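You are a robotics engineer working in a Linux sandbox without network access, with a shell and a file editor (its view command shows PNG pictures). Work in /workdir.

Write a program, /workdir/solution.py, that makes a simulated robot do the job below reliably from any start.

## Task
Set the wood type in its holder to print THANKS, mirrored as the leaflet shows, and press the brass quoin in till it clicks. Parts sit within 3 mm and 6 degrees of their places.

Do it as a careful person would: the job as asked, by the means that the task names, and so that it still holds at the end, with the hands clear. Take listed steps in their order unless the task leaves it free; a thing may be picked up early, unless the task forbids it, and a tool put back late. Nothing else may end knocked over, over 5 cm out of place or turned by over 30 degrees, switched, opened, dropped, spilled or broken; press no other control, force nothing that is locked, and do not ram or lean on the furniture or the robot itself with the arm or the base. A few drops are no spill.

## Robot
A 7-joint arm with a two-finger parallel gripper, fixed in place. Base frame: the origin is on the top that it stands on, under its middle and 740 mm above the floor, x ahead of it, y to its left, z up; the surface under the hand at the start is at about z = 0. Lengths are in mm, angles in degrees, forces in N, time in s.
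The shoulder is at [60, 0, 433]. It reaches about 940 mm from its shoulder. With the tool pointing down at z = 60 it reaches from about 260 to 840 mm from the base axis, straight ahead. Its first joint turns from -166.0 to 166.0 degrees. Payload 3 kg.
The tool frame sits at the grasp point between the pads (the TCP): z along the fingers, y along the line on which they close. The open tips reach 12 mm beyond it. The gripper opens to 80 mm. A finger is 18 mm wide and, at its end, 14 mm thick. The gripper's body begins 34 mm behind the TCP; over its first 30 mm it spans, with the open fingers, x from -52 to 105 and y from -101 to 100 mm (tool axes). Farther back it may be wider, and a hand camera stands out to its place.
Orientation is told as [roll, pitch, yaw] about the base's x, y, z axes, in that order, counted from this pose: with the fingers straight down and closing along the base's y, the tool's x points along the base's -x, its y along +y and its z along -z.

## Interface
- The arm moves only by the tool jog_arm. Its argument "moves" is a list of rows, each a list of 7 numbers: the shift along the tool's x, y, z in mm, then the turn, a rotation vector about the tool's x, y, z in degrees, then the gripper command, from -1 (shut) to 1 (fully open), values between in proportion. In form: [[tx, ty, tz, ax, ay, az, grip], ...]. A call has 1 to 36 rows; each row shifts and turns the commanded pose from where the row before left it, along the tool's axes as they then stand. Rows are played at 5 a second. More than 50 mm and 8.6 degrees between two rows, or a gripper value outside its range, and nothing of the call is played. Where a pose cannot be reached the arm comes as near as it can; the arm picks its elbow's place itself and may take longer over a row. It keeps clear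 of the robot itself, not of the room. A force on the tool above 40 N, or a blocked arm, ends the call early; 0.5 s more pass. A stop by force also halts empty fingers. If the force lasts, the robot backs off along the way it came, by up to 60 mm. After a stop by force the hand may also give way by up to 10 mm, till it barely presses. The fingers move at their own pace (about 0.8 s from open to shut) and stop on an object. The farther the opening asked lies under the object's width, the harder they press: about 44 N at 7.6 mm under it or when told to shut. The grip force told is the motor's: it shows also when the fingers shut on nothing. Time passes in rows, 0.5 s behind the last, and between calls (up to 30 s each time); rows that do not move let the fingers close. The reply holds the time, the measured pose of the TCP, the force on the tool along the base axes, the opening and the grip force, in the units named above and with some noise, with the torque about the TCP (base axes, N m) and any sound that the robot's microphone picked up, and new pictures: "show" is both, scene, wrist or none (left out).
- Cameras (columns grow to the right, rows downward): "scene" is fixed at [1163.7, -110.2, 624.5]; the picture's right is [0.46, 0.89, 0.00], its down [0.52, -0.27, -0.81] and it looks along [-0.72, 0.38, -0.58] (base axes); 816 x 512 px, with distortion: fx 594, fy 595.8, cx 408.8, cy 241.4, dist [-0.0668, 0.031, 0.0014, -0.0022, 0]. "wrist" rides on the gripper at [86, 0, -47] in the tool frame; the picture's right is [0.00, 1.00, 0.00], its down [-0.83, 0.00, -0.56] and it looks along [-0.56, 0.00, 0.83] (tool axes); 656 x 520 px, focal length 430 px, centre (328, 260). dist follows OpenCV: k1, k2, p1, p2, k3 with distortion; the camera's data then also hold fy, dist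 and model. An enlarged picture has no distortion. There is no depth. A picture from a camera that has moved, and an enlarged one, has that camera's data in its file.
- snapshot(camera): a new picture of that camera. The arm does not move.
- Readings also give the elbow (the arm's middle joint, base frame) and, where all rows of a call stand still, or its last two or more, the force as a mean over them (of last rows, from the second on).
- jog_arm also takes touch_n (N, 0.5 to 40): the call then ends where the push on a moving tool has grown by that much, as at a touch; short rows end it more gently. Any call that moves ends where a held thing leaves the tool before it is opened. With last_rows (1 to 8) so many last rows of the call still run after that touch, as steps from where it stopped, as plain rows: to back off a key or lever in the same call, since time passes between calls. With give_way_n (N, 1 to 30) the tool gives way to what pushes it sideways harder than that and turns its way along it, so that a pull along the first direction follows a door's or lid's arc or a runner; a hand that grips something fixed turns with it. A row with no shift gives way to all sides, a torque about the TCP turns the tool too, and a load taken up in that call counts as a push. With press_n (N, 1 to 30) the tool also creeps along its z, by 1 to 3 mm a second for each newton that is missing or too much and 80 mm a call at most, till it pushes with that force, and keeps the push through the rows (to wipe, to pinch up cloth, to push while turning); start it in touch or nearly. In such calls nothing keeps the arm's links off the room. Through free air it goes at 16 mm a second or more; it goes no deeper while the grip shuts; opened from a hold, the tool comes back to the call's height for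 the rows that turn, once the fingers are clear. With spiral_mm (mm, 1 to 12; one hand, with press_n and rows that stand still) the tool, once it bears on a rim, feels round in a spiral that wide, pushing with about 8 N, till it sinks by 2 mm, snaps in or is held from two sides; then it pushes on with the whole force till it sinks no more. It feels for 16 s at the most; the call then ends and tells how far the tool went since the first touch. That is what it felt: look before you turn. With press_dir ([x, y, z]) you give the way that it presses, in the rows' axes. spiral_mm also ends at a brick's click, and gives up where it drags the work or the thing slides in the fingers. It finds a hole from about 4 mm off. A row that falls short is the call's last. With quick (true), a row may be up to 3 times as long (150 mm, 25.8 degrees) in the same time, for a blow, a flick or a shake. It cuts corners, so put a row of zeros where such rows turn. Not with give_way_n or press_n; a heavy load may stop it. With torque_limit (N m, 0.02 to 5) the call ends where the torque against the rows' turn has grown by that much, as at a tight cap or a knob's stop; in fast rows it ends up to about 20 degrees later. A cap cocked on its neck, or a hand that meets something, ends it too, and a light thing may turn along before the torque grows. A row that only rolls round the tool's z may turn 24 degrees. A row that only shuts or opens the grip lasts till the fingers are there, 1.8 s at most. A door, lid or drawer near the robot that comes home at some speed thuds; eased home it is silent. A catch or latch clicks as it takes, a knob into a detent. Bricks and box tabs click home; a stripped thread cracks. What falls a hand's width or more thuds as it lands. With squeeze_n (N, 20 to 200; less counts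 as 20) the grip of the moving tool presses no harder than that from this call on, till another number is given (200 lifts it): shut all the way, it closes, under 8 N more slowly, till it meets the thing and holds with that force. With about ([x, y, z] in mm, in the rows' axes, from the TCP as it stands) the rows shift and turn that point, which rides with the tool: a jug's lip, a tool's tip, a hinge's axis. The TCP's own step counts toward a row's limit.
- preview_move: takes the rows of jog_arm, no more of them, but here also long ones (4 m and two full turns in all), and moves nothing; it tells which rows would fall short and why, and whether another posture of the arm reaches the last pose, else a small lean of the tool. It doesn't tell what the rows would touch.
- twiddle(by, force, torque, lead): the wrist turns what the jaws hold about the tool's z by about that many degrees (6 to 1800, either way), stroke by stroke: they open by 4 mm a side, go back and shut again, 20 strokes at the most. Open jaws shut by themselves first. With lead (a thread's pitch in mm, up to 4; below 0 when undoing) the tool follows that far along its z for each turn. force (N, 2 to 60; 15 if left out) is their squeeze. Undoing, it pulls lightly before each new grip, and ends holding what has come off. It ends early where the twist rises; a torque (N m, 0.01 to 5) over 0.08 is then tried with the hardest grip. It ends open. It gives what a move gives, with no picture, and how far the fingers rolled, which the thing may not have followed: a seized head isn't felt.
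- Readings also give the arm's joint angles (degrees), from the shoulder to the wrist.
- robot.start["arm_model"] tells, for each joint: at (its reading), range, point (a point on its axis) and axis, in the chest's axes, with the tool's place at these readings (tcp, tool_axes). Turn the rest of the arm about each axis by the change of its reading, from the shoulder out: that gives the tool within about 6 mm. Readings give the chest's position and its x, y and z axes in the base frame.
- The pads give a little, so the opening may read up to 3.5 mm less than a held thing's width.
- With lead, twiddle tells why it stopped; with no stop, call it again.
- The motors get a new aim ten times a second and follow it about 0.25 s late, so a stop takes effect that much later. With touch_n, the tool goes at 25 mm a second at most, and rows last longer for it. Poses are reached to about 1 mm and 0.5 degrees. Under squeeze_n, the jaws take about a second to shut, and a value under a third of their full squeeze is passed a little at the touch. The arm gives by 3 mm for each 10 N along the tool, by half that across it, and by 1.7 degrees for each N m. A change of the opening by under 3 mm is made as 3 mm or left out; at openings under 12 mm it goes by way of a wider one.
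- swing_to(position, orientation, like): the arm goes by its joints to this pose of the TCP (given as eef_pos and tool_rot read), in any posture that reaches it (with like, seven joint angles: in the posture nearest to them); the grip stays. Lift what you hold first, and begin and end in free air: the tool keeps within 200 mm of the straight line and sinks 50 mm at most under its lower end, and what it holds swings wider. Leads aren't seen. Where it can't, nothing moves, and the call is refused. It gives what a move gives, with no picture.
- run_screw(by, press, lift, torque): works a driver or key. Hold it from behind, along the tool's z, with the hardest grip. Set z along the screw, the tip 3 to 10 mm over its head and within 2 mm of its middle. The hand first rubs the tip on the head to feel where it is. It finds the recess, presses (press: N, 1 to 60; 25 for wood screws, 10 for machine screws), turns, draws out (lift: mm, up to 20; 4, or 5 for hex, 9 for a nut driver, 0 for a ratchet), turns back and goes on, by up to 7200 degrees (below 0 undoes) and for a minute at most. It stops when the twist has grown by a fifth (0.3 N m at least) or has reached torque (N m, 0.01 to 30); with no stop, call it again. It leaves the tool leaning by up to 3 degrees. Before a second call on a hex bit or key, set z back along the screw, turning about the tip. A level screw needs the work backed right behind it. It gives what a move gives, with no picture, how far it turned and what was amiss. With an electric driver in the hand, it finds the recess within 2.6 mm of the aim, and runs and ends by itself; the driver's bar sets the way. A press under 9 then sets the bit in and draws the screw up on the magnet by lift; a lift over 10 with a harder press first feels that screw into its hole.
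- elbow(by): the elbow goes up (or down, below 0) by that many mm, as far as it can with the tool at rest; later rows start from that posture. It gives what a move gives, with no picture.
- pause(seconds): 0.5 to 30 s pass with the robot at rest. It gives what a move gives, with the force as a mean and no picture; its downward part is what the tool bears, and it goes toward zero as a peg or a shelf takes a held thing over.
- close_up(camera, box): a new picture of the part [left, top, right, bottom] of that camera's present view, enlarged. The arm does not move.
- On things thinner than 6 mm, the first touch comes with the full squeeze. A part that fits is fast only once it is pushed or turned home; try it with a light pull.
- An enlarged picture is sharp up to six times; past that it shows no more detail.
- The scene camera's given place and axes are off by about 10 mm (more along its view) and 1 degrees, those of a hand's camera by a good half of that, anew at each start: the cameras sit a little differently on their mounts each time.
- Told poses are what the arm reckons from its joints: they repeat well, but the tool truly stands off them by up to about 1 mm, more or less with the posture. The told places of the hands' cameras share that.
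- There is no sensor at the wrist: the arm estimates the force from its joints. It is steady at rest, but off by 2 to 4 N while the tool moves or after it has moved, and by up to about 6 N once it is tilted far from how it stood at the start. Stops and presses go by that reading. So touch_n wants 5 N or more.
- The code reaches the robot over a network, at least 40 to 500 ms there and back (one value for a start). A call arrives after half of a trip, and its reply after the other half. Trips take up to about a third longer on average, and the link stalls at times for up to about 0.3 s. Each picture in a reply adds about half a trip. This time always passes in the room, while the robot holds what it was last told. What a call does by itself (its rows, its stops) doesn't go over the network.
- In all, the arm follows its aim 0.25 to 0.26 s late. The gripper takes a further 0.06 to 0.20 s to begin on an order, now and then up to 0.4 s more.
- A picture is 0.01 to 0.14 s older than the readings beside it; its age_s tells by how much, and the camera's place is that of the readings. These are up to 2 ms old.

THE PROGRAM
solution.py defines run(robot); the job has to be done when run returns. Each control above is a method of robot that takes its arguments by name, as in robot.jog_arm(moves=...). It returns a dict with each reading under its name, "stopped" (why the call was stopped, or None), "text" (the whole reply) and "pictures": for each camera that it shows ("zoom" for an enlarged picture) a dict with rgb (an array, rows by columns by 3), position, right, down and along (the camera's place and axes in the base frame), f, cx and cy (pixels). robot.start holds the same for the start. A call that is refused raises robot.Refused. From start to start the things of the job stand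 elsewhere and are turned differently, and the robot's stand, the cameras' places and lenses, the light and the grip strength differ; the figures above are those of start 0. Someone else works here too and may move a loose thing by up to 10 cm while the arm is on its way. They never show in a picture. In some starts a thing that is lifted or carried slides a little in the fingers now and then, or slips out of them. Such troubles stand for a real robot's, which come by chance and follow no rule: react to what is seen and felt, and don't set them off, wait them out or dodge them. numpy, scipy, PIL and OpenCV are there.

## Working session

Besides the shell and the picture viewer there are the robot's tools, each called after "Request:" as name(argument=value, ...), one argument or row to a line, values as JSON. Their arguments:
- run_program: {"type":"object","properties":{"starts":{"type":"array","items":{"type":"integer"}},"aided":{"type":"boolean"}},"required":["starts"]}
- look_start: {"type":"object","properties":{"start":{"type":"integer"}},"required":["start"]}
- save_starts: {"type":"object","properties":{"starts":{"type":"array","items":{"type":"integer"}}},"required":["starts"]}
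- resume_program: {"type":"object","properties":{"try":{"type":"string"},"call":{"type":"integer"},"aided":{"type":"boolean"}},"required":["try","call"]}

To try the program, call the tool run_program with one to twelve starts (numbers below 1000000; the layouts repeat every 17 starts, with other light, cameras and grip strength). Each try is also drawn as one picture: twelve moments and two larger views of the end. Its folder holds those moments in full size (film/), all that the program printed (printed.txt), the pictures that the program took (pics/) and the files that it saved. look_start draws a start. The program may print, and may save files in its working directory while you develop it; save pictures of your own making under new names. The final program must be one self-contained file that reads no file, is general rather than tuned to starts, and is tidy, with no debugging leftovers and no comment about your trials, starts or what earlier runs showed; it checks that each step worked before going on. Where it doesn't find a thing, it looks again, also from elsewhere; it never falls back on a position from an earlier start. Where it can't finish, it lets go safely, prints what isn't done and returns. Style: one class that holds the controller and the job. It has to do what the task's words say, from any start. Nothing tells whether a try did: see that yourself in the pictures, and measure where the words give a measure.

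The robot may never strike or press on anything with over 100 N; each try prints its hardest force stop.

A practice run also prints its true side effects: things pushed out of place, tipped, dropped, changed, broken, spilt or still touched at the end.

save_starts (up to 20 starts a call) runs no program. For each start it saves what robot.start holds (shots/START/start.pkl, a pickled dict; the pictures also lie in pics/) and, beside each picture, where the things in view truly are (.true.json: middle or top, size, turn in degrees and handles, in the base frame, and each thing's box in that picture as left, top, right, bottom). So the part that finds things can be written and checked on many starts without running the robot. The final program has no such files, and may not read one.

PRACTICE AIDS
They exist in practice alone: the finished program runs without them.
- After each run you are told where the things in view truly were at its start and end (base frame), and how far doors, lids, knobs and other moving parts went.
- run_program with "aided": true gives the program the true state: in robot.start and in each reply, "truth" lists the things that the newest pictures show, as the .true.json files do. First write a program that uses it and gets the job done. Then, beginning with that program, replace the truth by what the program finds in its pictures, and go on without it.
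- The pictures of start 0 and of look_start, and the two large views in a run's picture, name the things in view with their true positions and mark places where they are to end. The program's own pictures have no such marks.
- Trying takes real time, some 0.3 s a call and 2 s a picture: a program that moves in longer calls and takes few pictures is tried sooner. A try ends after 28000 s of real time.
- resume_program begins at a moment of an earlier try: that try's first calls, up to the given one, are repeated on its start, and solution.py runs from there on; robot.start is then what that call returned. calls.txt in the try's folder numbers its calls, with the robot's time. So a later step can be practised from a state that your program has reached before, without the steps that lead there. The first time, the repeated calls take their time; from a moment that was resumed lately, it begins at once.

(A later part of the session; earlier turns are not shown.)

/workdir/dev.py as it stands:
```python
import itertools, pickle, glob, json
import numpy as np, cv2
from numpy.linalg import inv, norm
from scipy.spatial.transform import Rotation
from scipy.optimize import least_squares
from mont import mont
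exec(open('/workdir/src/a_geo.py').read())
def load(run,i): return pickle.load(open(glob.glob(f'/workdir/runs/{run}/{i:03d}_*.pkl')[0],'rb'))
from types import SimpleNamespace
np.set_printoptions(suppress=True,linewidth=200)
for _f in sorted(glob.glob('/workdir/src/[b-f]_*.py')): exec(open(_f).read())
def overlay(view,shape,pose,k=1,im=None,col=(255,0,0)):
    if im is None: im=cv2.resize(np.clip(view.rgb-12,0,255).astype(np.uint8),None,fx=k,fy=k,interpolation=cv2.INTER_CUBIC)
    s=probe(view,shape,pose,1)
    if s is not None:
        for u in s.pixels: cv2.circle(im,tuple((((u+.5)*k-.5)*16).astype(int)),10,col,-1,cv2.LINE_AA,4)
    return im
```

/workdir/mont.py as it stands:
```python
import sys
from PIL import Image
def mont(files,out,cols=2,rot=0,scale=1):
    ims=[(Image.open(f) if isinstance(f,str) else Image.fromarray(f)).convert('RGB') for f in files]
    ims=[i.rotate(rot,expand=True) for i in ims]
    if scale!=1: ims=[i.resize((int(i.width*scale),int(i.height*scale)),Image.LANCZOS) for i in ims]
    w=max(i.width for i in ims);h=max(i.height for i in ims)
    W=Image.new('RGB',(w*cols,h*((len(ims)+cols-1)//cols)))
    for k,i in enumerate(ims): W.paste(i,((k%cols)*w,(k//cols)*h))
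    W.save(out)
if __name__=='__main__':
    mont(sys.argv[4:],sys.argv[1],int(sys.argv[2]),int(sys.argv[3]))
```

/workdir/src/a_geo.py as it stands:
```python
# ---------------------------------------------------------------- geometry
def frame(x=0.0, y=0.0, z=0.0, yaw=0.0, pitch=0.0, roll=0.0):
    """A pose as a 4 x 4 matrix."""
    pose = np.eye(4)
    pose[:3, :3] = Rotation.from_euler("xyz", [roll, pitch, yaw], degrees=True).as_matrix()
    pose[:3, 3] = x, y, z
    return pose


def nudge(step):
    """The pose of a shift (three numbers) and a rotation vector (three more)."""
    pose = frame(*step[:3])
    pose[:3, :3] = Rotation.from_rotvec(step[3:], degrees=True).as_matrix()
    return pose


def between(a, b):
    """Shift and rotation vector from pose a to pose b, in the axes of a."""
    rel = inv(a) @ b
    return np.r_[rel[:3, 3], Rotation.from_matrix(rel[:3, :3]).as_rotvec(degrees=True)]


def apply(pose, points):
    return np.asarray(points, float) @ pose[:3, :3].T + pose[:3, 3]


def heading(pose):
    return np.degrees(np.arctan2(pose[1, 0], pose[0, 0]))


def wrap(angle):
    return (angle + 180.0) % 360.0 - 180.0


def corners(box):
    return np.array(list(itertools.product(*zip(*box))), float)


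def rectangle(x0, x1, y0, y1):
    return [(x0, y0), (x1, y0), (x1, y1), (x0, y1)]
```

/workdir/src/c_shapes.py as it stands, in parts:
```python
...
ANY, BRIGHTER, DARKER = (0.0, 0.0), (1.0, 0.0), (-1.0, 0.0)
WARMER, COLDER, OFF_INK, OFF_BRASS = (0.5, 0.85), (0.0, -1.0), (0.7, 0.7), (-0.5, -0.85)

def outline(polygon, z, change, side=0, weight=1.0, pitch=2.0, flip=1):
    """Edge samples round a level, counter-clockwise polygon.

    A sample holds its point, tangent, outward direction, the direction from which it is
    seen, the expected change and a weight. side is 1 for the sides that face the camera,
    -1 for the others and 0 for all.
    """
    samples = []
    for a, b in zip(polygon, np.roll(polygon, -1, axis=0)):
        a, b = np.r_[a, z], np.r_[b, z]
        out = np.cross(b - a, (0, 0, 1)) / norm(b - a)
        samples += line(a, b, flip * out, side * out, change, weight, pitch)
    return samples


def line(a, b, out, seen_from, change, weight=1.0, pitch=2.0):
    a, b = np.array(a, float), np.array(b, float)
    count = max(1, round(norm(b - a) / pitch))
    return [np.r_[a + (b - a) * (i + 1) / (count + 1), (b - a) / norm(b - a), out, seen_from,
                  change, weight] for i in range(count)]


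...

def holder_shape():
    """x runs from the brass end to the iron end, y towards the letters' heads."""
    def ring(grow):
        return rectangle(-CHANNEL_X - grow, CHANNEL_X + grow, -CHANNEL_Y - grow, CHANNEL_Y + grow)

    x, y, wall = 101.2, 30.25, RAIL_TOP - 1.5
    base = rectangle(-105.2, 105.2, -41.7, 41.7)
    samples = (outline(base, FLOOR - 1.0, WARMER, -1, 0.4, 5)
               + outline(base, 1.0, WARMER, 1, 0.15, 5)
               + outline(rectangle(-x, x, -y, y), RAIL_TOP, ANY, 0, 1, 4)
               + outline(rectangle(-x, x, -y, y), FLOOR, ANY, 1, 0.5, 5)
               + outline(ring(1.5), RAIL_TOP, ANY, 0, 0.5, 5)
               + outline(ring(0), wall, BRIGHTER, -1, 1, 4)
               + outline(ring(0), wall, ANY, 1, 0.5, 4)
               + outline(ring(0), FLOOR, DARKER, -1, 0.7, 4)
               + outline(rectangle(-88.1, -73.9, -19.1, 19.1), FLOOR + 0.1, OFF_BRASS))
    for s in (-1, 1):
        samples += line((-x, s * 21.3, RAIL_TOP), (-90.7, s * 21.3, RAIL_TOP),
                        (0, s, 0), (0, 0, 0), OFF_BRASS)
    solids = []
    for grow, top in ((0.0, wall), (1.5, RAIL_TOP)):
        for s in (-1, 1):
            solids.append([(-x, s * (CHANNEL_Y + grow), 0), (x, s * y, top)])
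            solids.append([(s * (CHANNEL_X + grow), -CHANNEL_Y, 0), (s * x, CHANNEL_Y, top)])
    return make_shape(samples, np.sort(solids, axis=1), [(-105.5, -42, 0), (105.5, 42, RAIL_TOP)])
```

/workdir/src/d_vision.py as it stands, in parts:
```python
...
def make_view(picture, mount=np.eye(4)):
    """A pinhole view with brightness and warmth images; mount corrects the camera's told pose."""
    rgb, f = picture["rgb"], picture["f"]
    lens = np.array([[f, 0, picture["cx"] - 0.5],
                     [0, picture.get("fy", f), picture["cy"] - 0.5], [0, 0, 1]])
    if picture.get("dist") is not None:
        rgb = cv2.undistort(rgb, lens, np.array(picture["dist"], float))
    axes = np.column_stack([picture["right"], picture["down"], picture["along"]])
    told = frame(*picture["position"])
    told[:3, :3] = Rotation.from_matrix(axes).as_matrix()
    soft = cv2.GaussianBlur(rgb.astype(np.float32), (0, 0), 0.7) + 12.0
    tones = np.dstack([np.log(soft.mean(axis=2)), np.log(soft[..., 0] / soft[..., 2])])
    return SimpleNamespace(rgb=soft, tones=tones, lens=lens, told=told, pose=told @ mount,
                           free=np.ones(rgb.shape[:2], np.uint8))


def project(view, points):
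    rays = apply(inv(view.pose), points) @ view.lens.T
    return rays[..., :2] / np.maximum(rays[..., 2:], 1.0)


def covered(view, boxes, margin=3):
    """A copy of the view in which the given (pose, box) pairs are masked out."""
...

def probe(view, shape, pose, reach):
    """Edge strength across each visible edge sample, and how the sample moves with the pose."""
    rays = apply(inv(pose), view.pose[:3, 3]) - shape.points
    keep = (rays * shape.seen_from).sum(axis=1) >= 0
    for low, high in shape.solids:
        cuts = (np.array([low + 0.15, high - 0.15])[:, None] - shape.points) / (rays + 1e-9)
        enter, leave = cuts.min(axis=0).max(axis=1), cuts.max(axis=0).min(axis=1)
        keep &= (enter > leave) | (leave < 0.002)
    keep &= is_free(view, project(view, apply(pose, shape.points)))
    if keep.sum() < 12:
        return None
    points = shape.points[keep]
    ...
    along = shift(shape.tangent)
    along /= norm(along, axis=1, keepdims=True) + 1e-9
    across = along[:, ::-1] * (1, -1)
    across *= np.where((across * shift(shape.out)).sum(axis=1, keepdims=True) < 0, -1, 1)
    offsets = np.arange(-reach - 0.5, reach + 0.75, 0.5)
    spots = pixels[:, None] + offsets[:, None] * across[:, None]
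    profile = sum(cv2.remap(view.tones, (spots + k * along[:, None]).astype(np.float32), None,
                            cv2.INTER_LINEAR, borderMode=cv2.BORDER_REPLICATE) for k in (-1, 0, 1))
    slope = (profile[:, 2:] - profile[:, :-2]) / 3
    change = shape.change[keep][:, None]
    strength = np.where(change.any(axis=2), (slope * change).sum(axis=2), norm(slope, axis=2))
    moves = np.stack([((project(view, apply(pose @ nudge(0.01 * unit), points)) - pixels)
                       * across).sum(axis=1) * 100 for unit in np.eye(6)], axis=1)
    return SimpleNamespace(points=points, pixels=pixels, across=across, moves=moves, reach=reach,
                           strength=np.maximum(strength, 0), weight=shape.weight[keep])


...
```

View /tmp/a.png

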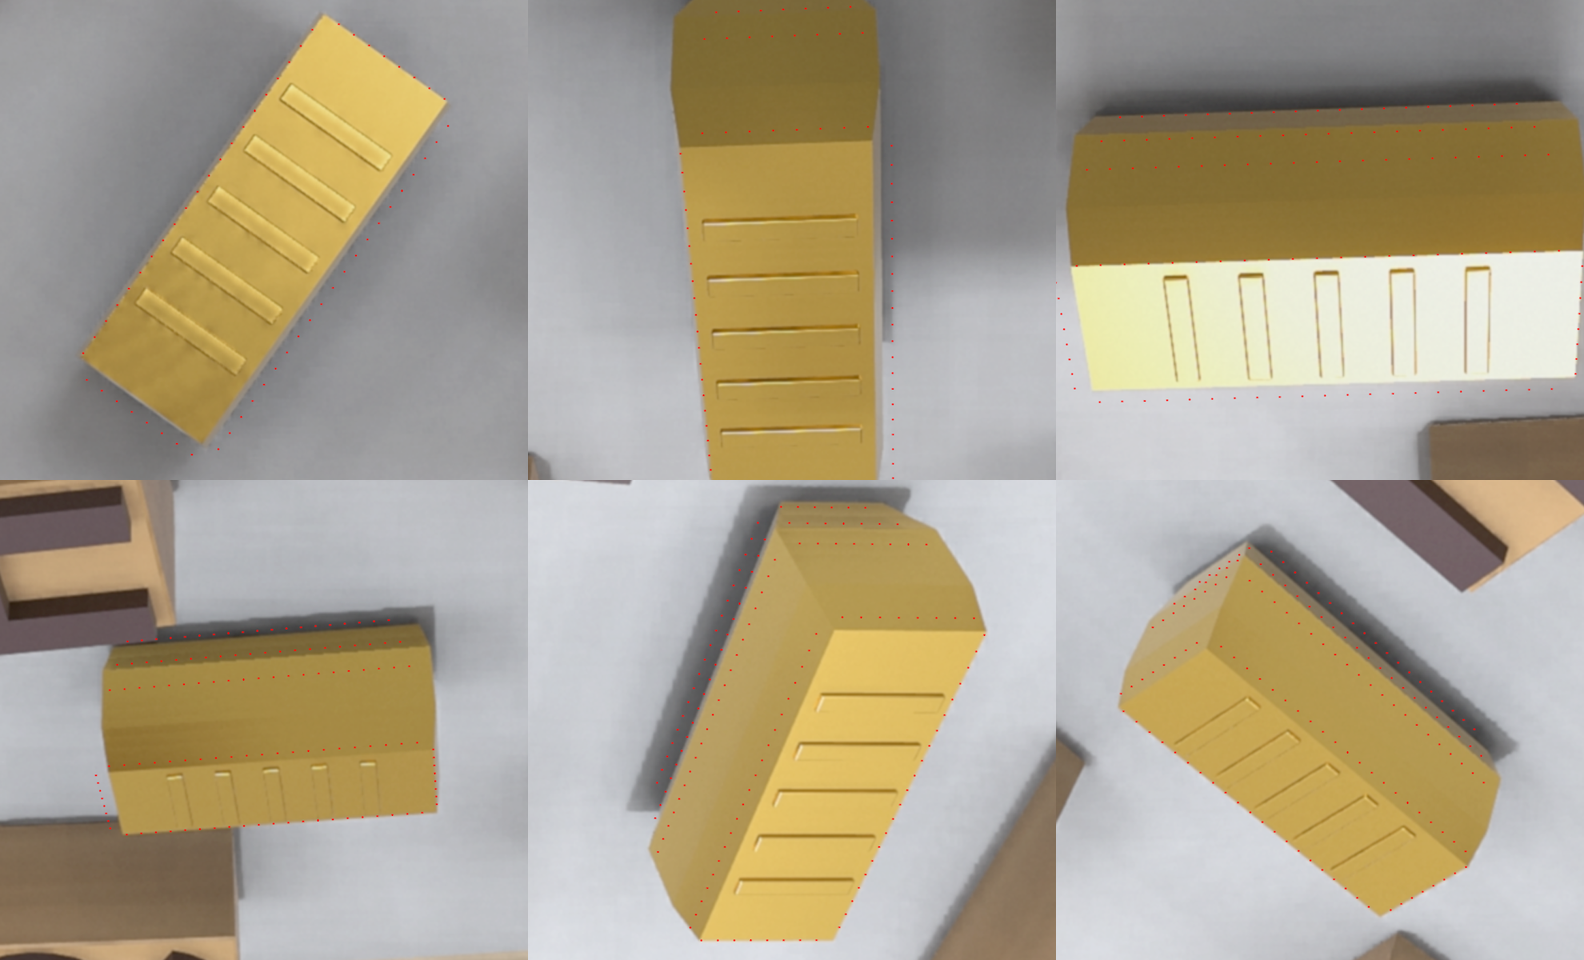

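```bash
cd /workdir; cat > quoin1.py <<'EOF'
from dev import *
M=pickle.load(open('M.pkl','rb'))
D=[]
for run,i,p in [('005_start5',20,[374,81,-125]),('005_start5',22,[374,81,-125]),('005_start5',28,[374,81,-125]),('003_start0',36,[762,227,8]),('003_start0',42,[762,227,8]),('003_start0',45,[762,227,8]),('003_start0',48,[762,227,8])]:
    v=make_view(load(run,i),M[run]); T=frame(p[0],p[1],6,p[2])
    y=np.log(v.rgb[...,1]/v.rgb[...,2]); c=project(v,apply(T,[0,0,12])).astype(int); th=(np.median(y[c[1]-9:c[1]+9,c[0]-9:c[0]+9]))*.42
    m=(y>th).astype(np.uint8); roi=covered(v,[(T,[(-10,-23,-1),(10,23,22)])],1).free==0; m&=roi
    n,lab=cv2.connectedComponents(cv2.morphologyEx(m,cv2.MORPH_OPEN,np.ones((3,3)))); m=(lab==lab[c[1],c[0]]).astype(np.uint8)
    cs=max(cv2.findContours(m,cv2.RETR_EXTERNAL,cv2.CHAIN_APPROX_NONE)[0],key=len)[::4,0].astype(float); cs=cs[(cs>3).all(1)&(cs<[652,516]).all(1)]
    D.append((v,T,cs))
def verts(g):
    return np.concatenate([corners([(-a,-b,z),(a,b,z)]) for z,a,b in [(20.5,g[0],g[1]),(g[2],8,21),(g[3],g[4],g[5]),(0,g[6],g[7])]])
def res(x):
    r=[]
    for k,(v,T,cs) in enumerate(D):
        p=x[8+4*k:12+4*k]; h=cv2.convexHull(project(v,apply(T@frame(*p),verts(x))).astype(np.float32),returnPoints=False)[:,0]
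        H=project(v,apply(T@frame(*p),verts(x)))[h]; e=np.roll(H,-1,0)-H; n=e[:,::-1]*[1,-1]/(norm(e,axis=1)[:,None]+1e-9)
        r+=[((cs[:,None]-H)*n).sum(2).max(1)+.5,[p[2]*3]]
    return np.concatenate(r)
for z0 in (10,14):
  s=least_squares(res,np.r_[7.3,20.3,z0,3,7.4,20.4,6,19,np.zeros(4*len(D))],loss='cauchy',f_scale=.7); print(s.x[:8].round(2),np.median(abs(s.fun)),s.cost)
print(s.x[8:].reshape(-1,4).round(1))
ims=[]
for k,(v,T,cs) in enumerate(D[1:],1):
    T=T@frame(*s.x[8+4*k:12+4*k]); im=np.clip(v.rgb-12,0,255).astype(np.uint8); V=project(v,apply(T,verts(s.x)))
    im=cv2.resize(im,None,fx=1.6,fy=1.6)
    for u in V: cv2.circle(im,tuple(((u+.5)*1.6).astype(int)),2,(255,0,0),-1)
    c=project(v,apply(T,[0,0,10]))*1.6; x,y=int(np.clip(c[0]-330,0,1050-660)),int(np.clip(c[1]-300,0,832-600)); ims.append(im[y:y+600,x:x+660])
mont(ims,'/tmp/a.png',3,0,.65)
EOF
python3 quoin1.py
```

```text
[ 7.08 20.29  7.87  3.97  7.32 20.54  5.04 20.05] 0.5199379478805994 374.65898656434496
[ 7.09 20.23 12.46  4.34  7.52 20.91  5.04 19.18] 0.4878867340353601 431.50344984851046
[[ 0.1 -0.7  0.2 -0.9]
 [ 0.1  0.5 -0.3 -0.6]
 [-0.4  0.6 -0.3 -0.7]
 [-0.5 -0.2 -0.2 -0.5]
 [-0.8 -0.3  0.  -0.8]
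 [-0.2 -0.6  0.1 -0.4]
 [-0.2  0.3 -0.5 -0.5]]
```

View /tmp/a.png

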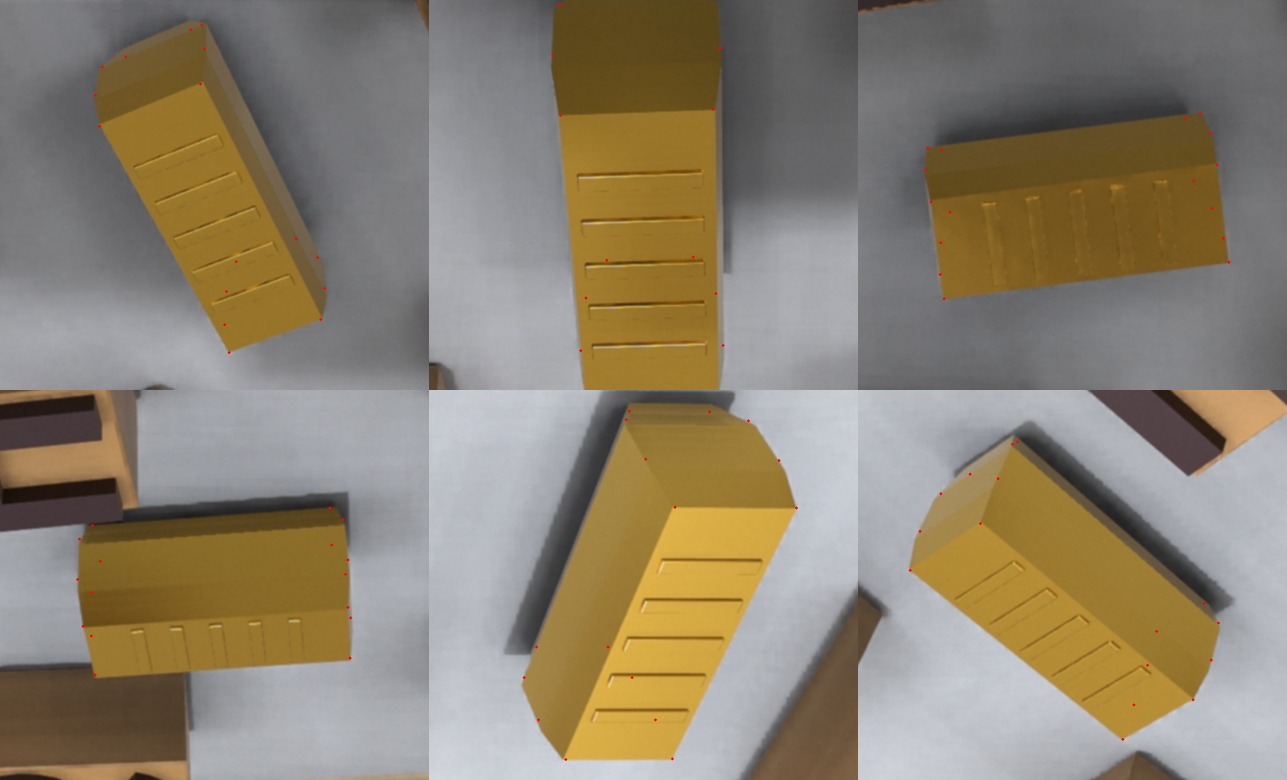

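```bash
cd /workdir; cat > leaf0.py <<'EOF'
from dev import *
from PIL import Image
M=pickle.load(open('M.pkl','rb'))
def pic(path):
    d=json.load(open(path+'.json')); d['rgb']=np.array(Image.open(path+'.png').convert('RGB')); return d
def rect(v,T,k=1.4):
    xs,ys=np.meshgrid((np.arange(480*k)+.5)/k-240,330-(np.arange(360*k)+.5)/k)
    uv=project(v,apply(T,np.dstack([xs,ys,0*xs]))).astype(np.float32)
    im=np.clip(cv2.remap(v.rgb-12,uv,None,cv2.INTER_LINEAR),0,255).astype(np.uint8)
    cv2.rectangle(im,(int(30*k),int(33*k)),(int(450*k),int(330*k)),(255,0,0),1); return im
B=frame(y=-95,z=1,roll=62.5)
ims=[rect(make_view(pic('runs/002_start0/pics/015_wrist'),M['003_start0']),frame(496,550,0,5)@B),
rect(make_view(pic('shots/0/pics/000_wrist'),M['003_start0']),frame(496,550,0,5)@B),
rect(make_view(load('005_start2',1),M['005_start2']),frame(651,57,0,-44)@B),
rect(make_view(pic('shots/15/pics/000_scene')),frame(708,43,0,-53)@B)]
mont(ims,'/tmp/a.png',2,0,1)
EOF
python3 leaf0.py
```

```text
(no output)
```

View /tmp/a.png

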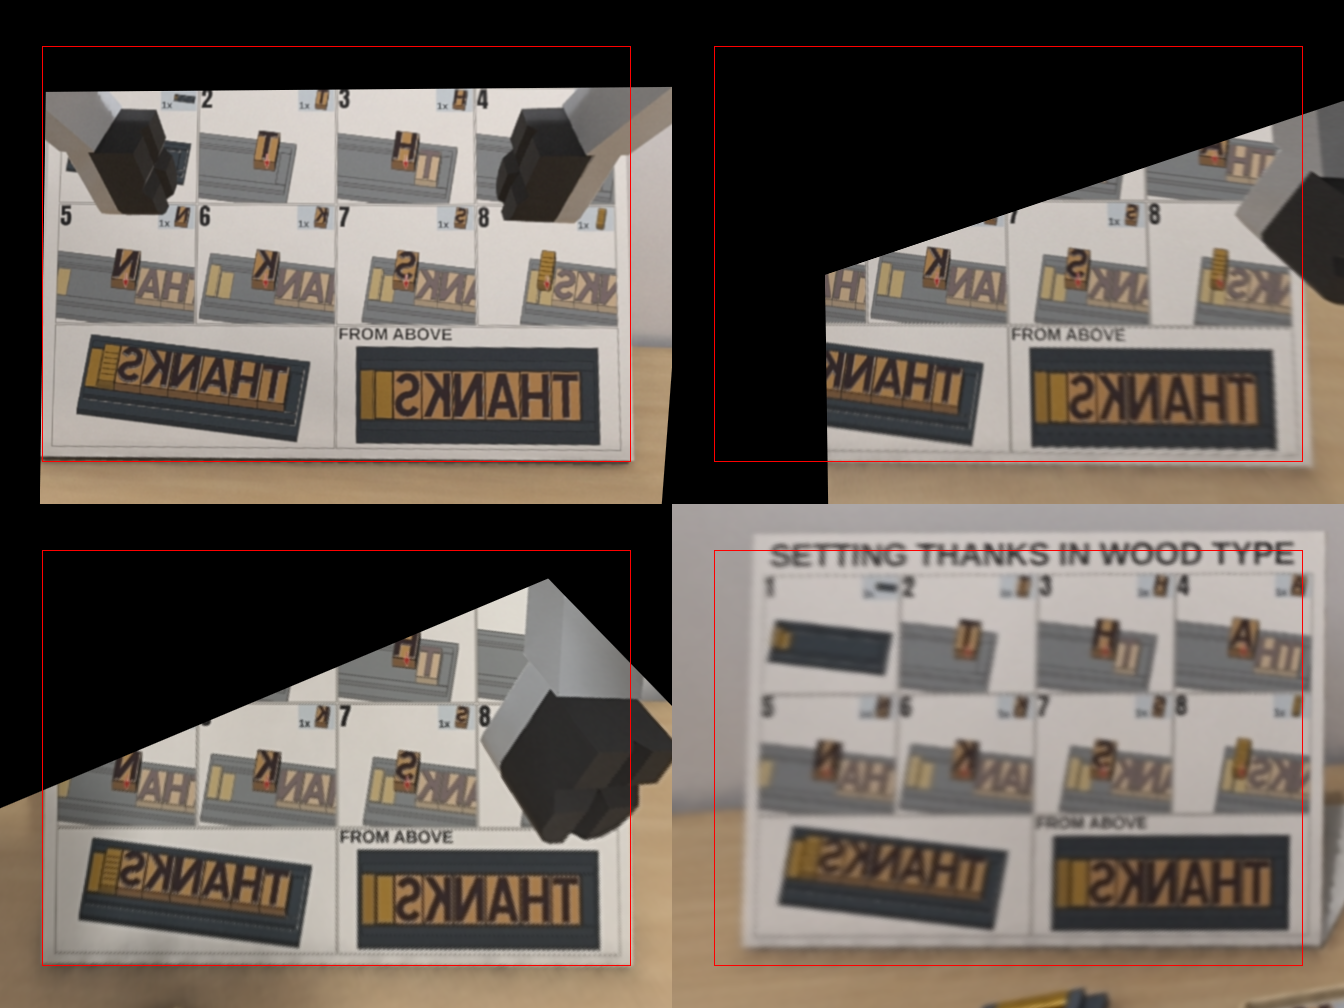

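```bash
cd /workdir; cat > src/b_const.py <<'EOF'
# ---------------------------------------------------------------- the things (mm)
WORD, QUOIN = "THANKS", "quoin"
LENGTH, SHOULDER, TYPE_HIGH = 42.0, 20.0, 23.0
WIDTH = {"T": 25, "H": 27, "A": 30, "N": 28, "K": 26, "S": 24, "E": 23, "Y": 28, QUOIN: 16}
CHANNEL_X, CHANNEL_Y, FLOOR, RAIL_TOP = 89.2, 21.25, 12.0, 21.0
TRAY_FLOOR, TRAY_RIM = 6.0, 16.0
# The quoin's layers: height, half width, half length.
QUOIN_LAYERS = [(0.0, 5.0, 19.9), (4.0, 7.6, 20.7), (12.5, 8.0, 21.0), (20.5, 7.1, 20.25)]
LEAFLET_LEAN = 62.5


def twice(half):
    """A polygon that is the same after half a turn."""
    return half + [(-x, -y) for x, y in half]


# The mirrored letter faces seen from above, heads towards +y; a second outline is a hole.
GLYPHS = {
    "T": [[(-11, 19), (-11, 12.8), (-3.1, 12.8), (-3.1, -19), (3.1, -19), (3.1, 12.8),
           (11, 12.8), (11, 19)]],
    "H": [twice([(-12, 19), (-12, -19), (-5.8, -19), (-5.8, -3.1), (5.8, -3.1), (5.8, -19)])],
    "A": [[(3.6, 19), (-3.6, 19), (-13.5, -19), (-7.1, -19), (-5.1, -11.8), (5.1, -11.8),
           (7.1, -19), (13.5, -19)], [(0, 8.2), (3.4, -5.5), (-3.4, -5.5)]],
    "N": [twice([(-12.5, 19), (-12.5, -19), (-5.8, -19), (6.3, 5.3), (6.3, -19)])],
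    "K": [[(-11.5, 19), (-1.9, 4.4), (-11.5, -19), (-4.9, -19), (2.5, -2), (5.3, -5.9),
           (5.3, -19), (11.5, -19), (11.5, 19), (5.3, 19), (5.3, 5.6), (-4.2, 19)]],
    "S": [twice([(-0.4, 19), (-3.6, 18.4), (-6.2, 16.9), (-8.4, 14.8), (-9.8, 12.1), (-4.4, 9.3),
                 (-3.2, 11.3), (-1, 12.6), (1.6, 12.4), (3.9, 10.3), (4.4, 7.5), (3.7, 5.4),
                 (1.8, 3.6), (-3.2, 2.5), (-6.5, 0.9), (-8.8, -1.5), (-9.9, -3.8), (-10.6, -8.5),
                 (-10.1, -11.7), (-8.9, -14.2), (-6.6, -16.7), (-3.3, -18.5)])],
    "E": [[(-10, 19), (-10, 12.8), (3.8, 12.8), (3.8, 3.1), (-7, 3.1), (-7, -3.1), (3.8, -3.1),
           (3.8, -12.8), (-10, -12.8), (-10, -19), (10, -19), (10, 19)]],
    "Y": [[(-12.7, 19), (-3.1, -2.6), (-3.1, -19), (3.1, -19), (3.1, -2.6), (12.7, 19),
           (6.6, 19), (0, 5.6), (-6.6, 19)]],
}
TWO_WAY = ("H", "N", "S", QUOIN)

# ---------------------------------------------------------------- the robot (mm, degrees)
ARM_PLAY = np.array([0.4, 0.4, 0.4, 0.08, 0.08, 0.08])
MOUNT_PLAY = np.array([5.0, 5.0, 5.0, 0.7, 0.7, 0.7])
EOF
python3 - <<'EOF'
s=open('/workdir/src/c_shapes.py').read()
a=s.index('def outline'); b=s.index('def holder_shape')
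s=s[:a]+'''def line(a, b, out, change, fronts=(), weight=1.0, pitch=2.0):
    """Edge samples from a to b; they count where the camera lies along all of fronts."""
    a, b = np.array(a, float), np.array(b, float)
    fronts = np.r_[np.ravel(fronts), np.zeros(6)][:6]
    count = max(1, round(norm(b - a) / pitch))
    return [np.r_[a + (b - a) * (i + 1) / (count + 1), (b - a) / norm(b - a), out, fronts,
                  change, weight] for i in range(count)]


def outline(polygon, z, change, side=0, weight=1.0, pitch=2.0):
    """Edge samples round a level, counter-clockwise polygon.

    side is 1 for the sides that face the camera, -1 for the others and 0 for all.
    """
    samples = []
    for a, b in zip(polygon, np.roll(polygon, -1, axis=0)):
        a, b = np.r_[a, z], np.r_[b, z]
        out = np.cross(b - a, (0, 0, 1)) / norm(b - a)
        samples += line(a, b, out, change, [side * out], weight, pitch)
    return samples


def make_shape(samples, solids, box):
    data = np.array(samples)
    return SimpleNamespace(points=data[:, 0:3], tangent=data[:, 3:6], out=data[:, 6:9],
                           fronts=data[:, 9:15].reshape(-1, 2, 3), change=data[:, 15:17],
                           weight=data[:, 17], solids=np.array(solids, float), box=box)


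def part_shape(name):
    """A block or the quoin, standing on z = 0 with its length along y."""
    half = WIDTH[name] / 2, LENGTH / 2
    layers = QUOIN_LAYERS if name == QUOIN else [(0.0, *half), (SHOULDER, *half)]
    rim = OFF_BRASS if name == QUOIN else COLDER
    rings = np.array([[(*p, z) for p in rectangle(-x, x, -y, y)] for z, x, y in layers])
    sides = np.cross(np.roll(rings, -1, axis=1)[:-1] - rings[:-1], rings[1:] - rings[:-1])
    sides /= norm(sides, axis=2, keepdims=True)
    faces = np.concatenate([[[(0, 0, -1)] * 4], sides, [[(0, 0, 1)] * 4]])
    edges = [(rings[k, i - 1], rings[k, i], faces[k, i - 1], faces[k + 1, i - 1])
             for k in range(len(rings)) for i in range(4)]
    edges += [(rings[k, i], rings[k + 1, i], sides[k, i - 1], sides[k, i])
              for k in range(len(sides)) for i in range(4)]
    samples = []
    for a, b, one, other in edges:
        samples += line(a, b, one + other, rim, [one, -other])
        samples += line(a, b, one + other, rim, [-one, other])
        if one @ other < 0.3:
            samples += line(a, b, other - one, BRIGHTER if other[2] > 0.9 else ANY,
                            [one, other], 1.0 if other[2] > 0.9 else 0.3)
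    for polygon in GLYPHS.get(name, ()):
        ink = outline(polygon, TYPE_HIGH, OFF_INK, -1) + outline(polygon, SHOULDER, OFF_INK, 1)
        samples += [np.r_[s[:12], 0, 0, 1, s[15:]] for s in ink]
    top = 21.0 if name == QUOIN else TYPE_HIGH
    return make_shape(samples, [], [(-half[0], -half[1], 0), (*half, top)])


'''+s[b:]
s=s.replace("(0, s, 0), (0, 0, 0), OFF_BRASS)","(0, s, 0), OFF_BRASS)")
s+='''

# ---------------------------------------------------------------- colour patterns
def inside(polygons, points):
    """Which points lie inside the outlines (and not in a hole)."""
    counts = [sum(cv2.pointPolygonTest(np.float32(p), (float(x), float(y)), False) >= 0
                  for p in polygons) for x, y in points[:, :2]]
    return np.array(counts) % 2 == 1


def grid(half_x, half_y, pitch, z=0.0):
    xs, ys = (np.linspace(-h, h, round(2 * h / pitch) + 1) for h in (half_x, half_y))
    return np.array([(x, y, z) for x in xs for y in ys])


def make_pattern(points, looks, gains, cell, turn):
    """looks maps a name to its tones at the points and to the points that count.

    The tones are brightness, warmth and yellowness; cell and turn are the search's steps.
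    """
    weights = np.array([use / use.sum() for _, use in looks.values()], np.float32)
    tones = np.array([tone * gains for tone, _ in looks.values()], np.float32)
    tones -= (tones * weights[..., None]).sum(axis=1, keepdims=True)
    return SimpleNamespace(points=points, names=list(looks), weights=weights, tones=tones,
                           gains=np.float32(gains), cell=cell, turn=turn,
                           spread=((tones ** 2).sum(axis=2) * weights).sum(axis=1))


def letter_pattern():
    points = grid(13.75, 19.5, 2.6, TYPE_HIGH - 1.5)
    jitter = grid(1.0, 1.0, 1.0)
    looks = {}
    for name, polygons in GLYPHS.items():
        ink = np.mean([inside(polygons, points + j) for j in jitter], axis=0)
        looks[name] = ink[:, None] * (-0.9, -0.55, 0), abs(points[:, 0]) < WIDTH[name] / 2 - 0.5
    return make_pattern(points, looks, (1, 1, 0), 1.0, 8)


def quoin_pattern():
    points = grid(18.0, 30.0, 3.0, 17.0)
    brass = inside([rectangle(-8, 8, -21, 21)], points)
    clear = ~inside([rectangle(-11, 11, -23, 23)], points)
    return make_pattern(points, {QUOIN: (brass[:, None] * (0, 1.0, 0.55), brass | clear)},
                        (0, 0.3, 1), 1.0, 8)


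def holder_pattern():
    points = grid(120.0, 56.0, 8.0, 15.0)
    tones = inside([rectangle(-105, 105, -42, 42)], points)[:, None] * (-0.7, -0.65, 0)
    tones[inside([rectangle(-101, -74, -21, 21)], points)] = 0.1, 0.7, 0.5
    letters = inside([rectangle(-70, 90, -18, 18)], points)
    return make_pattern(points, {"holder": (tones, ~letters)}, (1, 1, 1), 2.5, 5)


def leaflet_pattern():
    """The two dark pictures at the foot of the leaflet, from the middle of its lower edge."""
    sheet = grid(204.0, 42.0, 12.0) + (0, 48, 0)
    tones = np.zeros((len(sheet), 3))
    for tone, polygons in (
            ((-1.15, -0.25, 0), [rectangle(14, 189, 13, 82),
                                 [(-175, 91), (-185, 35), (-28, 15), (-19, 72)]]),
            ((-0.8, 0.5, 0), [rectangle(18, 174, 30, 65),
                              [(-177, 82), (-180, 53), (-36, 36), (-33, 69)]])):
        tones[inside(polygons, sheet)] = tone
    return make_pattern(apply(frame(roll=LEAFLET_LEAN), sheet),
                        {"leaflet": (tones, np.ones(len(sheet)))}, (1, 1, 0), 4.0, 4)
'''
open('/workdir/src/c_shapes.py','w').write(s)
s=open('/workdir/src/d_vision.py').read()
s=s.replace('''    tones = np.dstack([np.log(soft.mean(axis=2)), np.log(soft[..., 0] / soft[..., 2])])
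''','''    red, green, blue = np.log(soft).transpose(2, 0, 1)
    tones = np.dstack([np.log(soft.mean(axis=2)), red - blue, green - blue - 1.4 * (red - green)])
''').replace("keep = (rays * shape.seen_from).sum(axis=1) >= 0","keep = ((rays[:, None] * shape.fronts).sum(axis=2) >= 0).all(axis=1)").replace("slope = (profile[:, 2:] - profile[:, :-2]) / 3","slope = (profile[:, 2:, :2] - profile[:, :-2, :2]) / 3")
s=s.replace('''def probe(''','''def top_down(view, centre, half, cell, z):
    """The tones and the mask of a level square, at 2 * half + 1 cells a side."""
    ticks = np.arange(-half, half + 1) * cell
    x, y = np.meshgrid(centre[0] + ticks, centre[1] + ticks)
    pixels = project(view, np.dstack([x, y, np.full_like(x, z)])).astype(np.float32)
    tones = cv2.remap(view.tones, pixels, None, cv2.INTER_LINEAR, borderMode=cv2.BORDER_REPLICATE)
    free = cv2.remap(view.free, pixels, None, cv2.INTER_NEAREST) > 0
    return tones, free


def search(view, pattern, centre, radius, z=0.0, least=0.5):
    """Find a pattern on the level z within radius of centre; the hits come best first."""
    cell, size = pattern.cell, norm(pattern.points[:, :2], axis=1).max()
    inner = int(radius / cell) + 3
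    half = inner + int(size / cell) + 5
    side = 2 * half + 1
    heights, level = np.unique(pattern.points[:, 2].round(1), return_inverse=True)
    maps = []
    for height in heights:
        tones, free = top_down(view, centre, half, cell, z + height)
        tones = cv2.GaussianBlur(tones, (0, 0), 1.0) * pattern.gains
        tones -= np.median(tones[free], axis=0) if free.any() else 0
        maps.append(np.dstack([tones * free[..., None], free]))
    maps = np.array(maps, np.float32)
    flat = maps.reshape(-1, 4)
    marks = (pattern.tones * pattern.weights[..., None]).reshape(len(pattern.names), -1)

    def rate(cells, yaw):
        offsets = (apply(frame(yaw=yaw), pattern.points)[:, :2] / cell).round().astype(int)
        got = flat.take(cells[:, None] + (offsets @ (1, side) + level * side * side), axis=0)
        tones = np.ascontiguousarray(got[..., :3])
        means = got.transpose(0, 2, 1) @ pattern.weights.T
        spread = (np.einsum("mnc,mnc->mn", tones, tones) @ pattern.weights.T
                  - (means[:, :3] ** 2).sum(axis=1))
        spread = np.maximum(spread, 0.3 * pattern.spread)
        match = tones.reshape(len(cells), -1) @ marks.T / np.sqrt(spread * pattern.spread)
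        return match * (means[:, 3] > 0.7)

    middle, window = maps[len(maps) // 2], (int(1.4 * size / cell),) * 2
    lively = (cv2.blur(middle ** 2, window) - cv2.blur(middle, window) ** 2)[..., :3].sum(axis=2)
    x, y = np.meshgrid(*[np.arange(-(inner // 3) * 3, inner + 1, 3)] * 2)
    cells = ((y + half) * side + x + half)[np.hypot(x, y) <= inner]
    cells = cells[lively.ravel()[cells] > 0.12 * pattern.spread.min()]
    if not len(cells):
        return []
    yaws = np.arange(0, 360, pattern.turn)
    scores = np.array([np.concatenate([rate(part, yaw) for part in
                                       np.array_split(cells, len(cells) // 1000 + 1)])
                       for yaw in yaws])
    best = scores.max(axis=(0, 2))
    spots = np.column_stack([cells % side, cells // side])
    near = (grid(2, 2, 1)[:, :2] @ (1, side)).astype(int)
    hits = []
    while best.max() > least - 0.15 and len(hits) < 30:
        spot = best.argmax()
        close = norm(spots - spots[spot], axis=1) * cell < 0.75 * size
        options = []
        for k, name in enumerate(pattern.names):
            local = scores[:, close, k]
            turn, at = np.unravel_index(local.argmax(), local.shape)
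            for yaw in yaws[turn] + pattern.turn * np.linspace(-0.75, 0.75, 7):
                fine = rate(cells[close][at] + near, yaw)[:, k]
                options.append((fine.max(), name, cells[close][at] + near[fine.argmax()], yaw))
        score, name, at, yaw = max(options)
        best[close] = 0
        scores[:, close] = 0
        hits.append(SimpleNamespace(name=name, score=score, pose=frame(
            centre[0] + (at % side - half) * cell, centre[1] + (at // side - half) * cell, z, yaw)))
    return sorted((hit for hit in hits if hit.score >= least), key=lambda hit: -hit.score)


def probe(''')
open('/workdir/src/d_vision.py','w').write(s)
EOF
cat >> dev.py <<'EOF'
def truth(s):
    T={}
    for c in('scene','wrist'):
        for t in json.load(open(f'/workdir/shots/{s}/pics/000_{c}.true.json'))['things']:
            n=t['name']; n=n.split()[1].upper() if n.startswith('letter') else ('qtray' if n=='quoin tray' else n.split()[-1]); T[n]=t
    return T
EOF
cat > t_search.py <<'EOF'
from dev import *
import time
LP,QP,HP,FP=letter_pattern(),quoin_pattern(),holder_pattern(),leaflet_pattern()
for s in range(17):
    d=pickle.load(open(f'shots/{s}/start.pkl','rb')); T=truth(s); v=make_view(d['pictures']['scene'])
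    t=time.time(); F=search(v,FP,(500,0),750,0,.35); t1=time.time()-t
    if F: v=covered(v,[(F[0].pose@frame(roll=LEAFLET_LEAN),[(-215,-5,-3),(215,300,0)])])
    t=time.time();H=search(v,HP,(500,0),650,0,.35); t2=time.time()-t
    def err(h,n,off=(0,0,0)):
        if n not in T: return '?'
        P=frame(*T[n]['centre'][:2],0,T[n]['yaw'])@frame(*off); e=between(P,h.pose); return f"{norm(e[:2]):.0f}/{e[5]:.0f}"
    t=time.time();L=search(v,LP,H[0].pose[:2,3],450,6,.5); t3=time.time()-t
    t=time.time();Q=search(covered(v,[(H[0].pose,[(-105,-42,0),(105,42,21)])]),QP,H[0].pose[:2,3],450,6,.4); t4=time.time()-t
    print(s,'F',[f'{h.score:.2f}' for h in F[:2]],err(F[0],'leaflet',(0,-95,0)),'H',[f'{h.score:.2f}' for h in H[:2]],err(H[0],'holder'),'Q',[f'{h.score:.2f}' for h in Q[:2]],Q and err(Q[0],'quoin'),' '.join(f'{h.name}{h.score:.2f}:{err(h,h.name)}' for h in L[:10]),np.round([t1,t2,t3,t4],1))
EOF
python3 t_search.py
```

```text
0 F ['0.90', '0.46'] 36/-0 H ['0.77', '0.36'] 35/-0 Q ['0.93', '0.40'] 29/2 H0.88:28/-2 Y0.87:? S0.81:27/179 K0.78:31/-1 A0.73:37/-1 T0.73:35/-2 T0.72:253/144 T0.69:252/-36 T0.67:257/-36 T0.67:265/144 [4.5 6.  3.9 0.7]
1 F ['0.89', '0.50'] ? H ['0.75', '0.39'] 17/2 Q ['0.86'] 17/5 H0.87:21/-1 Y0.85:? S0.81:18/-178 K0.76:20/-2 E0.68:42/-1 T0.67:200/-177 T0.67:172/1 T0.66:165/1 T0.66:187/-3 A0.66:489/-174 [5.2 6.8 4.4 0.9]
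2 F ['0.90', '0.45'] ? H ['0.81', '0.43'] 13/-2 Q ['0.96', '0.42'] 9/180 Y0.89:9/1 H0.88:8/-180 S0.81:6/1 K0.81:8/1 T0.81:11/1 A0.75:11/0 E0.75:10/1 N0.75:13/2 T0.72:191/-51 T0.69:211/49 [5.3 6.5 3.2 0.7]
3 F ['0.89', '0.47'] 3/1 H ['0.76', '0.38'] 13/1 Q ['0.88', '0.50'] 5/-175 Y0.84:? H0.82:2/1 K0.73:2/-0 S0.71:4/-0 T0.68:250/-163 T0.67:254/15 T0.66:251/15 T0.66:268/15 T0.66:262/-163 T0.66:276/-161 [4.7 6.8 4.9 0.5]
4 F ['0.90', '0.48'] 18/2 H ['0.85', '0.36'] 21/2 Q ['0.94', '0.42'] 15/2 Y0.87:? H0.87:12/0 K0.81:13/-1 S0.81:12/-179 T0.74:148/-26 T0.73:18/2 T0.70:165/76 A0.68:19/-1 N0.68:19/-1 E0.64:17/-4 [4.3 6.6 4.3 0.8]
5 F ['0.92', '0.53'] ? H ['0.79', '0.41'] 18/0 Q ['0.71'] 20/-19 N0.84:13/178 T0.82:11/3 E0.82:? A0.81:13/0 H0.79:10/-179 S0.74:12/2 K0.74:12/-0 Y0.71:? T0.70:115/-99 T0.68:118/81 [7.3 9.6 4.4 0.9]
6 F ['0.87', '0.49'] 9/1 H ['0.82', '0.46'] 15/2 Q ['0.95', '0.43'] 12/-179 Y0.88:9/0 H0.88:12/-179 S0.82:9/2 K0.80:10/-0 T0.78:17/1 A0.71:17/2 E0.69:17/1 H0.67:452/19 T0.63:179/-7 T0.62:132/33 [4.5 6.5 4.1 0.7]
7 F ['0.91', '0.47'] 37/-1 H ['0.72', '0.46'] 36/3 Q ['0.87'] 29/5 Y0.86:? H0.85:28/179 S0.80:26/-0 K0.78:29/-0 E0.74:36/-4 T0.70:248/156 T0.67:261/-30 T0.66:305/-30 T0.66:276/154 T0.65:323/-30 [6.  7.8 3.4 0.5]
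8 F ['0.88', '0.45'] ? H ['0.77'] 31/2 Q ['0.94'] 28/4 Y0.84:? H0.83:25/178 E0.75:? S0.73:24/179 K0.73:28/-1 T0.70:313/-172 T0.67:303/2 T0.66:285/2 T0.66:296/2 T0.66:291/-172 [3.4 5.8 3.9 0.8]
9 F ['0.91', '0.42'] ? H ['0.88', '0.39'] 33/1 Q ['0.90'] 36/175 N0.90:29/-2 E0.87:? A0.87:29/-0 T0.86:29/1 H0.85:32/-179 K0.80:32/-0 Y0.77:34/-0 S0.74:33/-0 T0.73:250/-123 T0.68:247/-21 [5.5 7.6 4.7 0.8]
10 F ['0.91', '0.46'] 8/1 H ['0.80', '0.41'] 17/2 Q ['0.86', '0.59'] 11/179 Y0.88:10/0 H0.88:11/1 K0.83:10/0 T0.82:14/1 S0.79:11/-178 A0.79:15/0 T0.70:179/-71 N0.67:17/4 T0.66:280/-157 T0.66:200/29 [4.1 4.8 3.  0.5]
11 F ['0.91', '0.46'] ? H ['0.82', '0.38'] 18/0 Q ['0.96'] 14/1 H0.89:13/-1 Y0.89:? K0.83:16/-2 S0.83:14/178 A0.77:14/-1 N0.74:16/-1 T0.70:13/0 T0.66:216/20 T0.66:204/-158 T0.66:230/-156 [2.9 5.7 3.8 0.5]
12 F ['0.89', '0.46'] ? H ['0.79', '0.40'] 33/1 Q ['0.92'] 23/-177 H0.83:19/1 Y0.79:18/-0 S0.71:18/180 K0.70:19/-0 T0.68:231/-158 T0.67:217/14 T0.65:205/18 T0.65:212/14 T0.61:204/-162 T0.61:467/24 [4.8 6.7 4.7 0.7]
13 F ['0.89', '0.44'] 36/-1 H ['0.77', '0.38'] 38/-0 Q ['0.95'] 33/3 Y0.86:? H0.84:31/-1 S0.77:29/-0 K0.75:34/-2 T0.71:226/144 T0.67:309/-42 E0.67:25/4 T0.67:256/-42 T0.66:239/144 T0.66:289/-42 [4.2 6.4 2.6 0.6]
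14 F ['0.89', '0.46'] 25/-0 H ['0.84', '0.40'] 25/1 Q ['0.83'] 30/-8 N0.83:22/-1 T0.82:24/-0 A0.82:23/1 H0.77:33/180 E0.75:? K0.71:31/1 T0.67:290/8 Y0.64:34/-1 T0.63:279/6 T0.63:308/8 [3.1 5.6 2.6 0.3]
15 F ['0.92', '0.47'] 22/1 H ['0.78', '0.47'] 20/1 Q ['0.82', '0.62'] 15/-176 Y0.89:? H0.85:20/180 K0.85:21/-1 T0.79:19/1 A0.78:19/0 S0.77:21/1 N0.76:20/180 E0.67:19/1 T0.64:494/157 T0.59:22/-177 [3.6 5.7 3.5 0.7]
16 F ['0.90', '0.47'] ? H ['0.83', '0.44'] 14/1 Q ['0.96'] 12/2 H0.89:11/-0 Y0.88:? S0.83:11/177 K0.82:11/-1 A0.72:12/-2 E0.71:11/1 N0.69:12/178 T0.69:12/-1 A0.63:681/-172 T0.63:291/17 [3.8 5.2 2.7 0.3]
```

```bash
cd /workdir; cat > t.py <<'EOF'
from dev import *
DOWN=np.diag([-1.,1,-1,1])
for run in('005_start2','005_start5'):
    E=[]
    for f in sorted(glob.glob(f'runs/{run}/0*.pkl')):
        d=pickle.load(open(f,'rb'))
        if 'scene' in f or f[-5] in 'zo': continue
        s=d['state']; T=frame(*s['eef_pos'],*s['tool_rot'][::-1])@DOWN
        C=make_view(d).told; E.append(between(T@frame(86,0,-47.7,0,-34.2)@frame(yaw=90),C))
    E=np.array(E); print(E.mean(0).round(2),E.std(0).round(2))
print({k:v for k,v in s.items() if k!='truth'})
EOF
python3 t.py
```

```text
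[ 0.13  0.32  0.26  0.08 -0.01 -0.03] [0.2  0.2  0.18 0.04 0.06 0.03]
[ 0.03 -0.16  0.05 -0.   -0.02  0.01] [0.26 0.31 0.14 0.03 0.02 0.03]
{'stopped': None, 'text': "time_s: 82.5\neef_pos: [450.0, 1.2, 251.0]\ntool_rot: [-0.4, 0.0, 0.0]\nwrist_force: [-0.7, -0.9, -0.8]\nmean force: [-0.72, -0.93, -0.82]\nwrist_torque: [0.24, -0.18, 0.07]\ngrip_width: 0.0\ngrip_force: 21.7\njoint angles: [-29.5, -7.4, 31.3, 157.9, 7.2, 28.6, -4.8]\nelbow: [107.0, 22.8, 754.8]\njoints allow a turn about the tool's z of: [160.0, -210.0]\nchest position: [-0.0, 0.0, 433.0]\nchest axes: [[1.0, 0.0, 0.0], [0.0, 1.0, 0.0], [0.0, 0.0, 1.0]]", 'time_s': 82.5, 'eef_pos': [450.0, 1.2, 251.0], 'tool_rot': [-0.4, 0.0, 0.0], 'wrist_force': [-0.7, -0.9, -0.8], 'mean force': [-0.72, -0.93, -0.82], 'wrist_torque': [0.24, -0.18, 0.07], 'grip_width': 0.0, 'grip_force': 21.7, 'joint angles': [-29.5, -7.4, 31.3, 157.9, 7.2, 28.6, -4.8], 'elbow': [107.0, 22.8, 754.8], "joints allow a turn about the tool's z of": [160.0, -210.0], 'chest position': [-0.0, 0.0, 433.0], 'chest axes': [[1.0, 0.0, 0.0], [0.0, 1.0, 0.0], [0.0, 0.0, 1.0]]}
```

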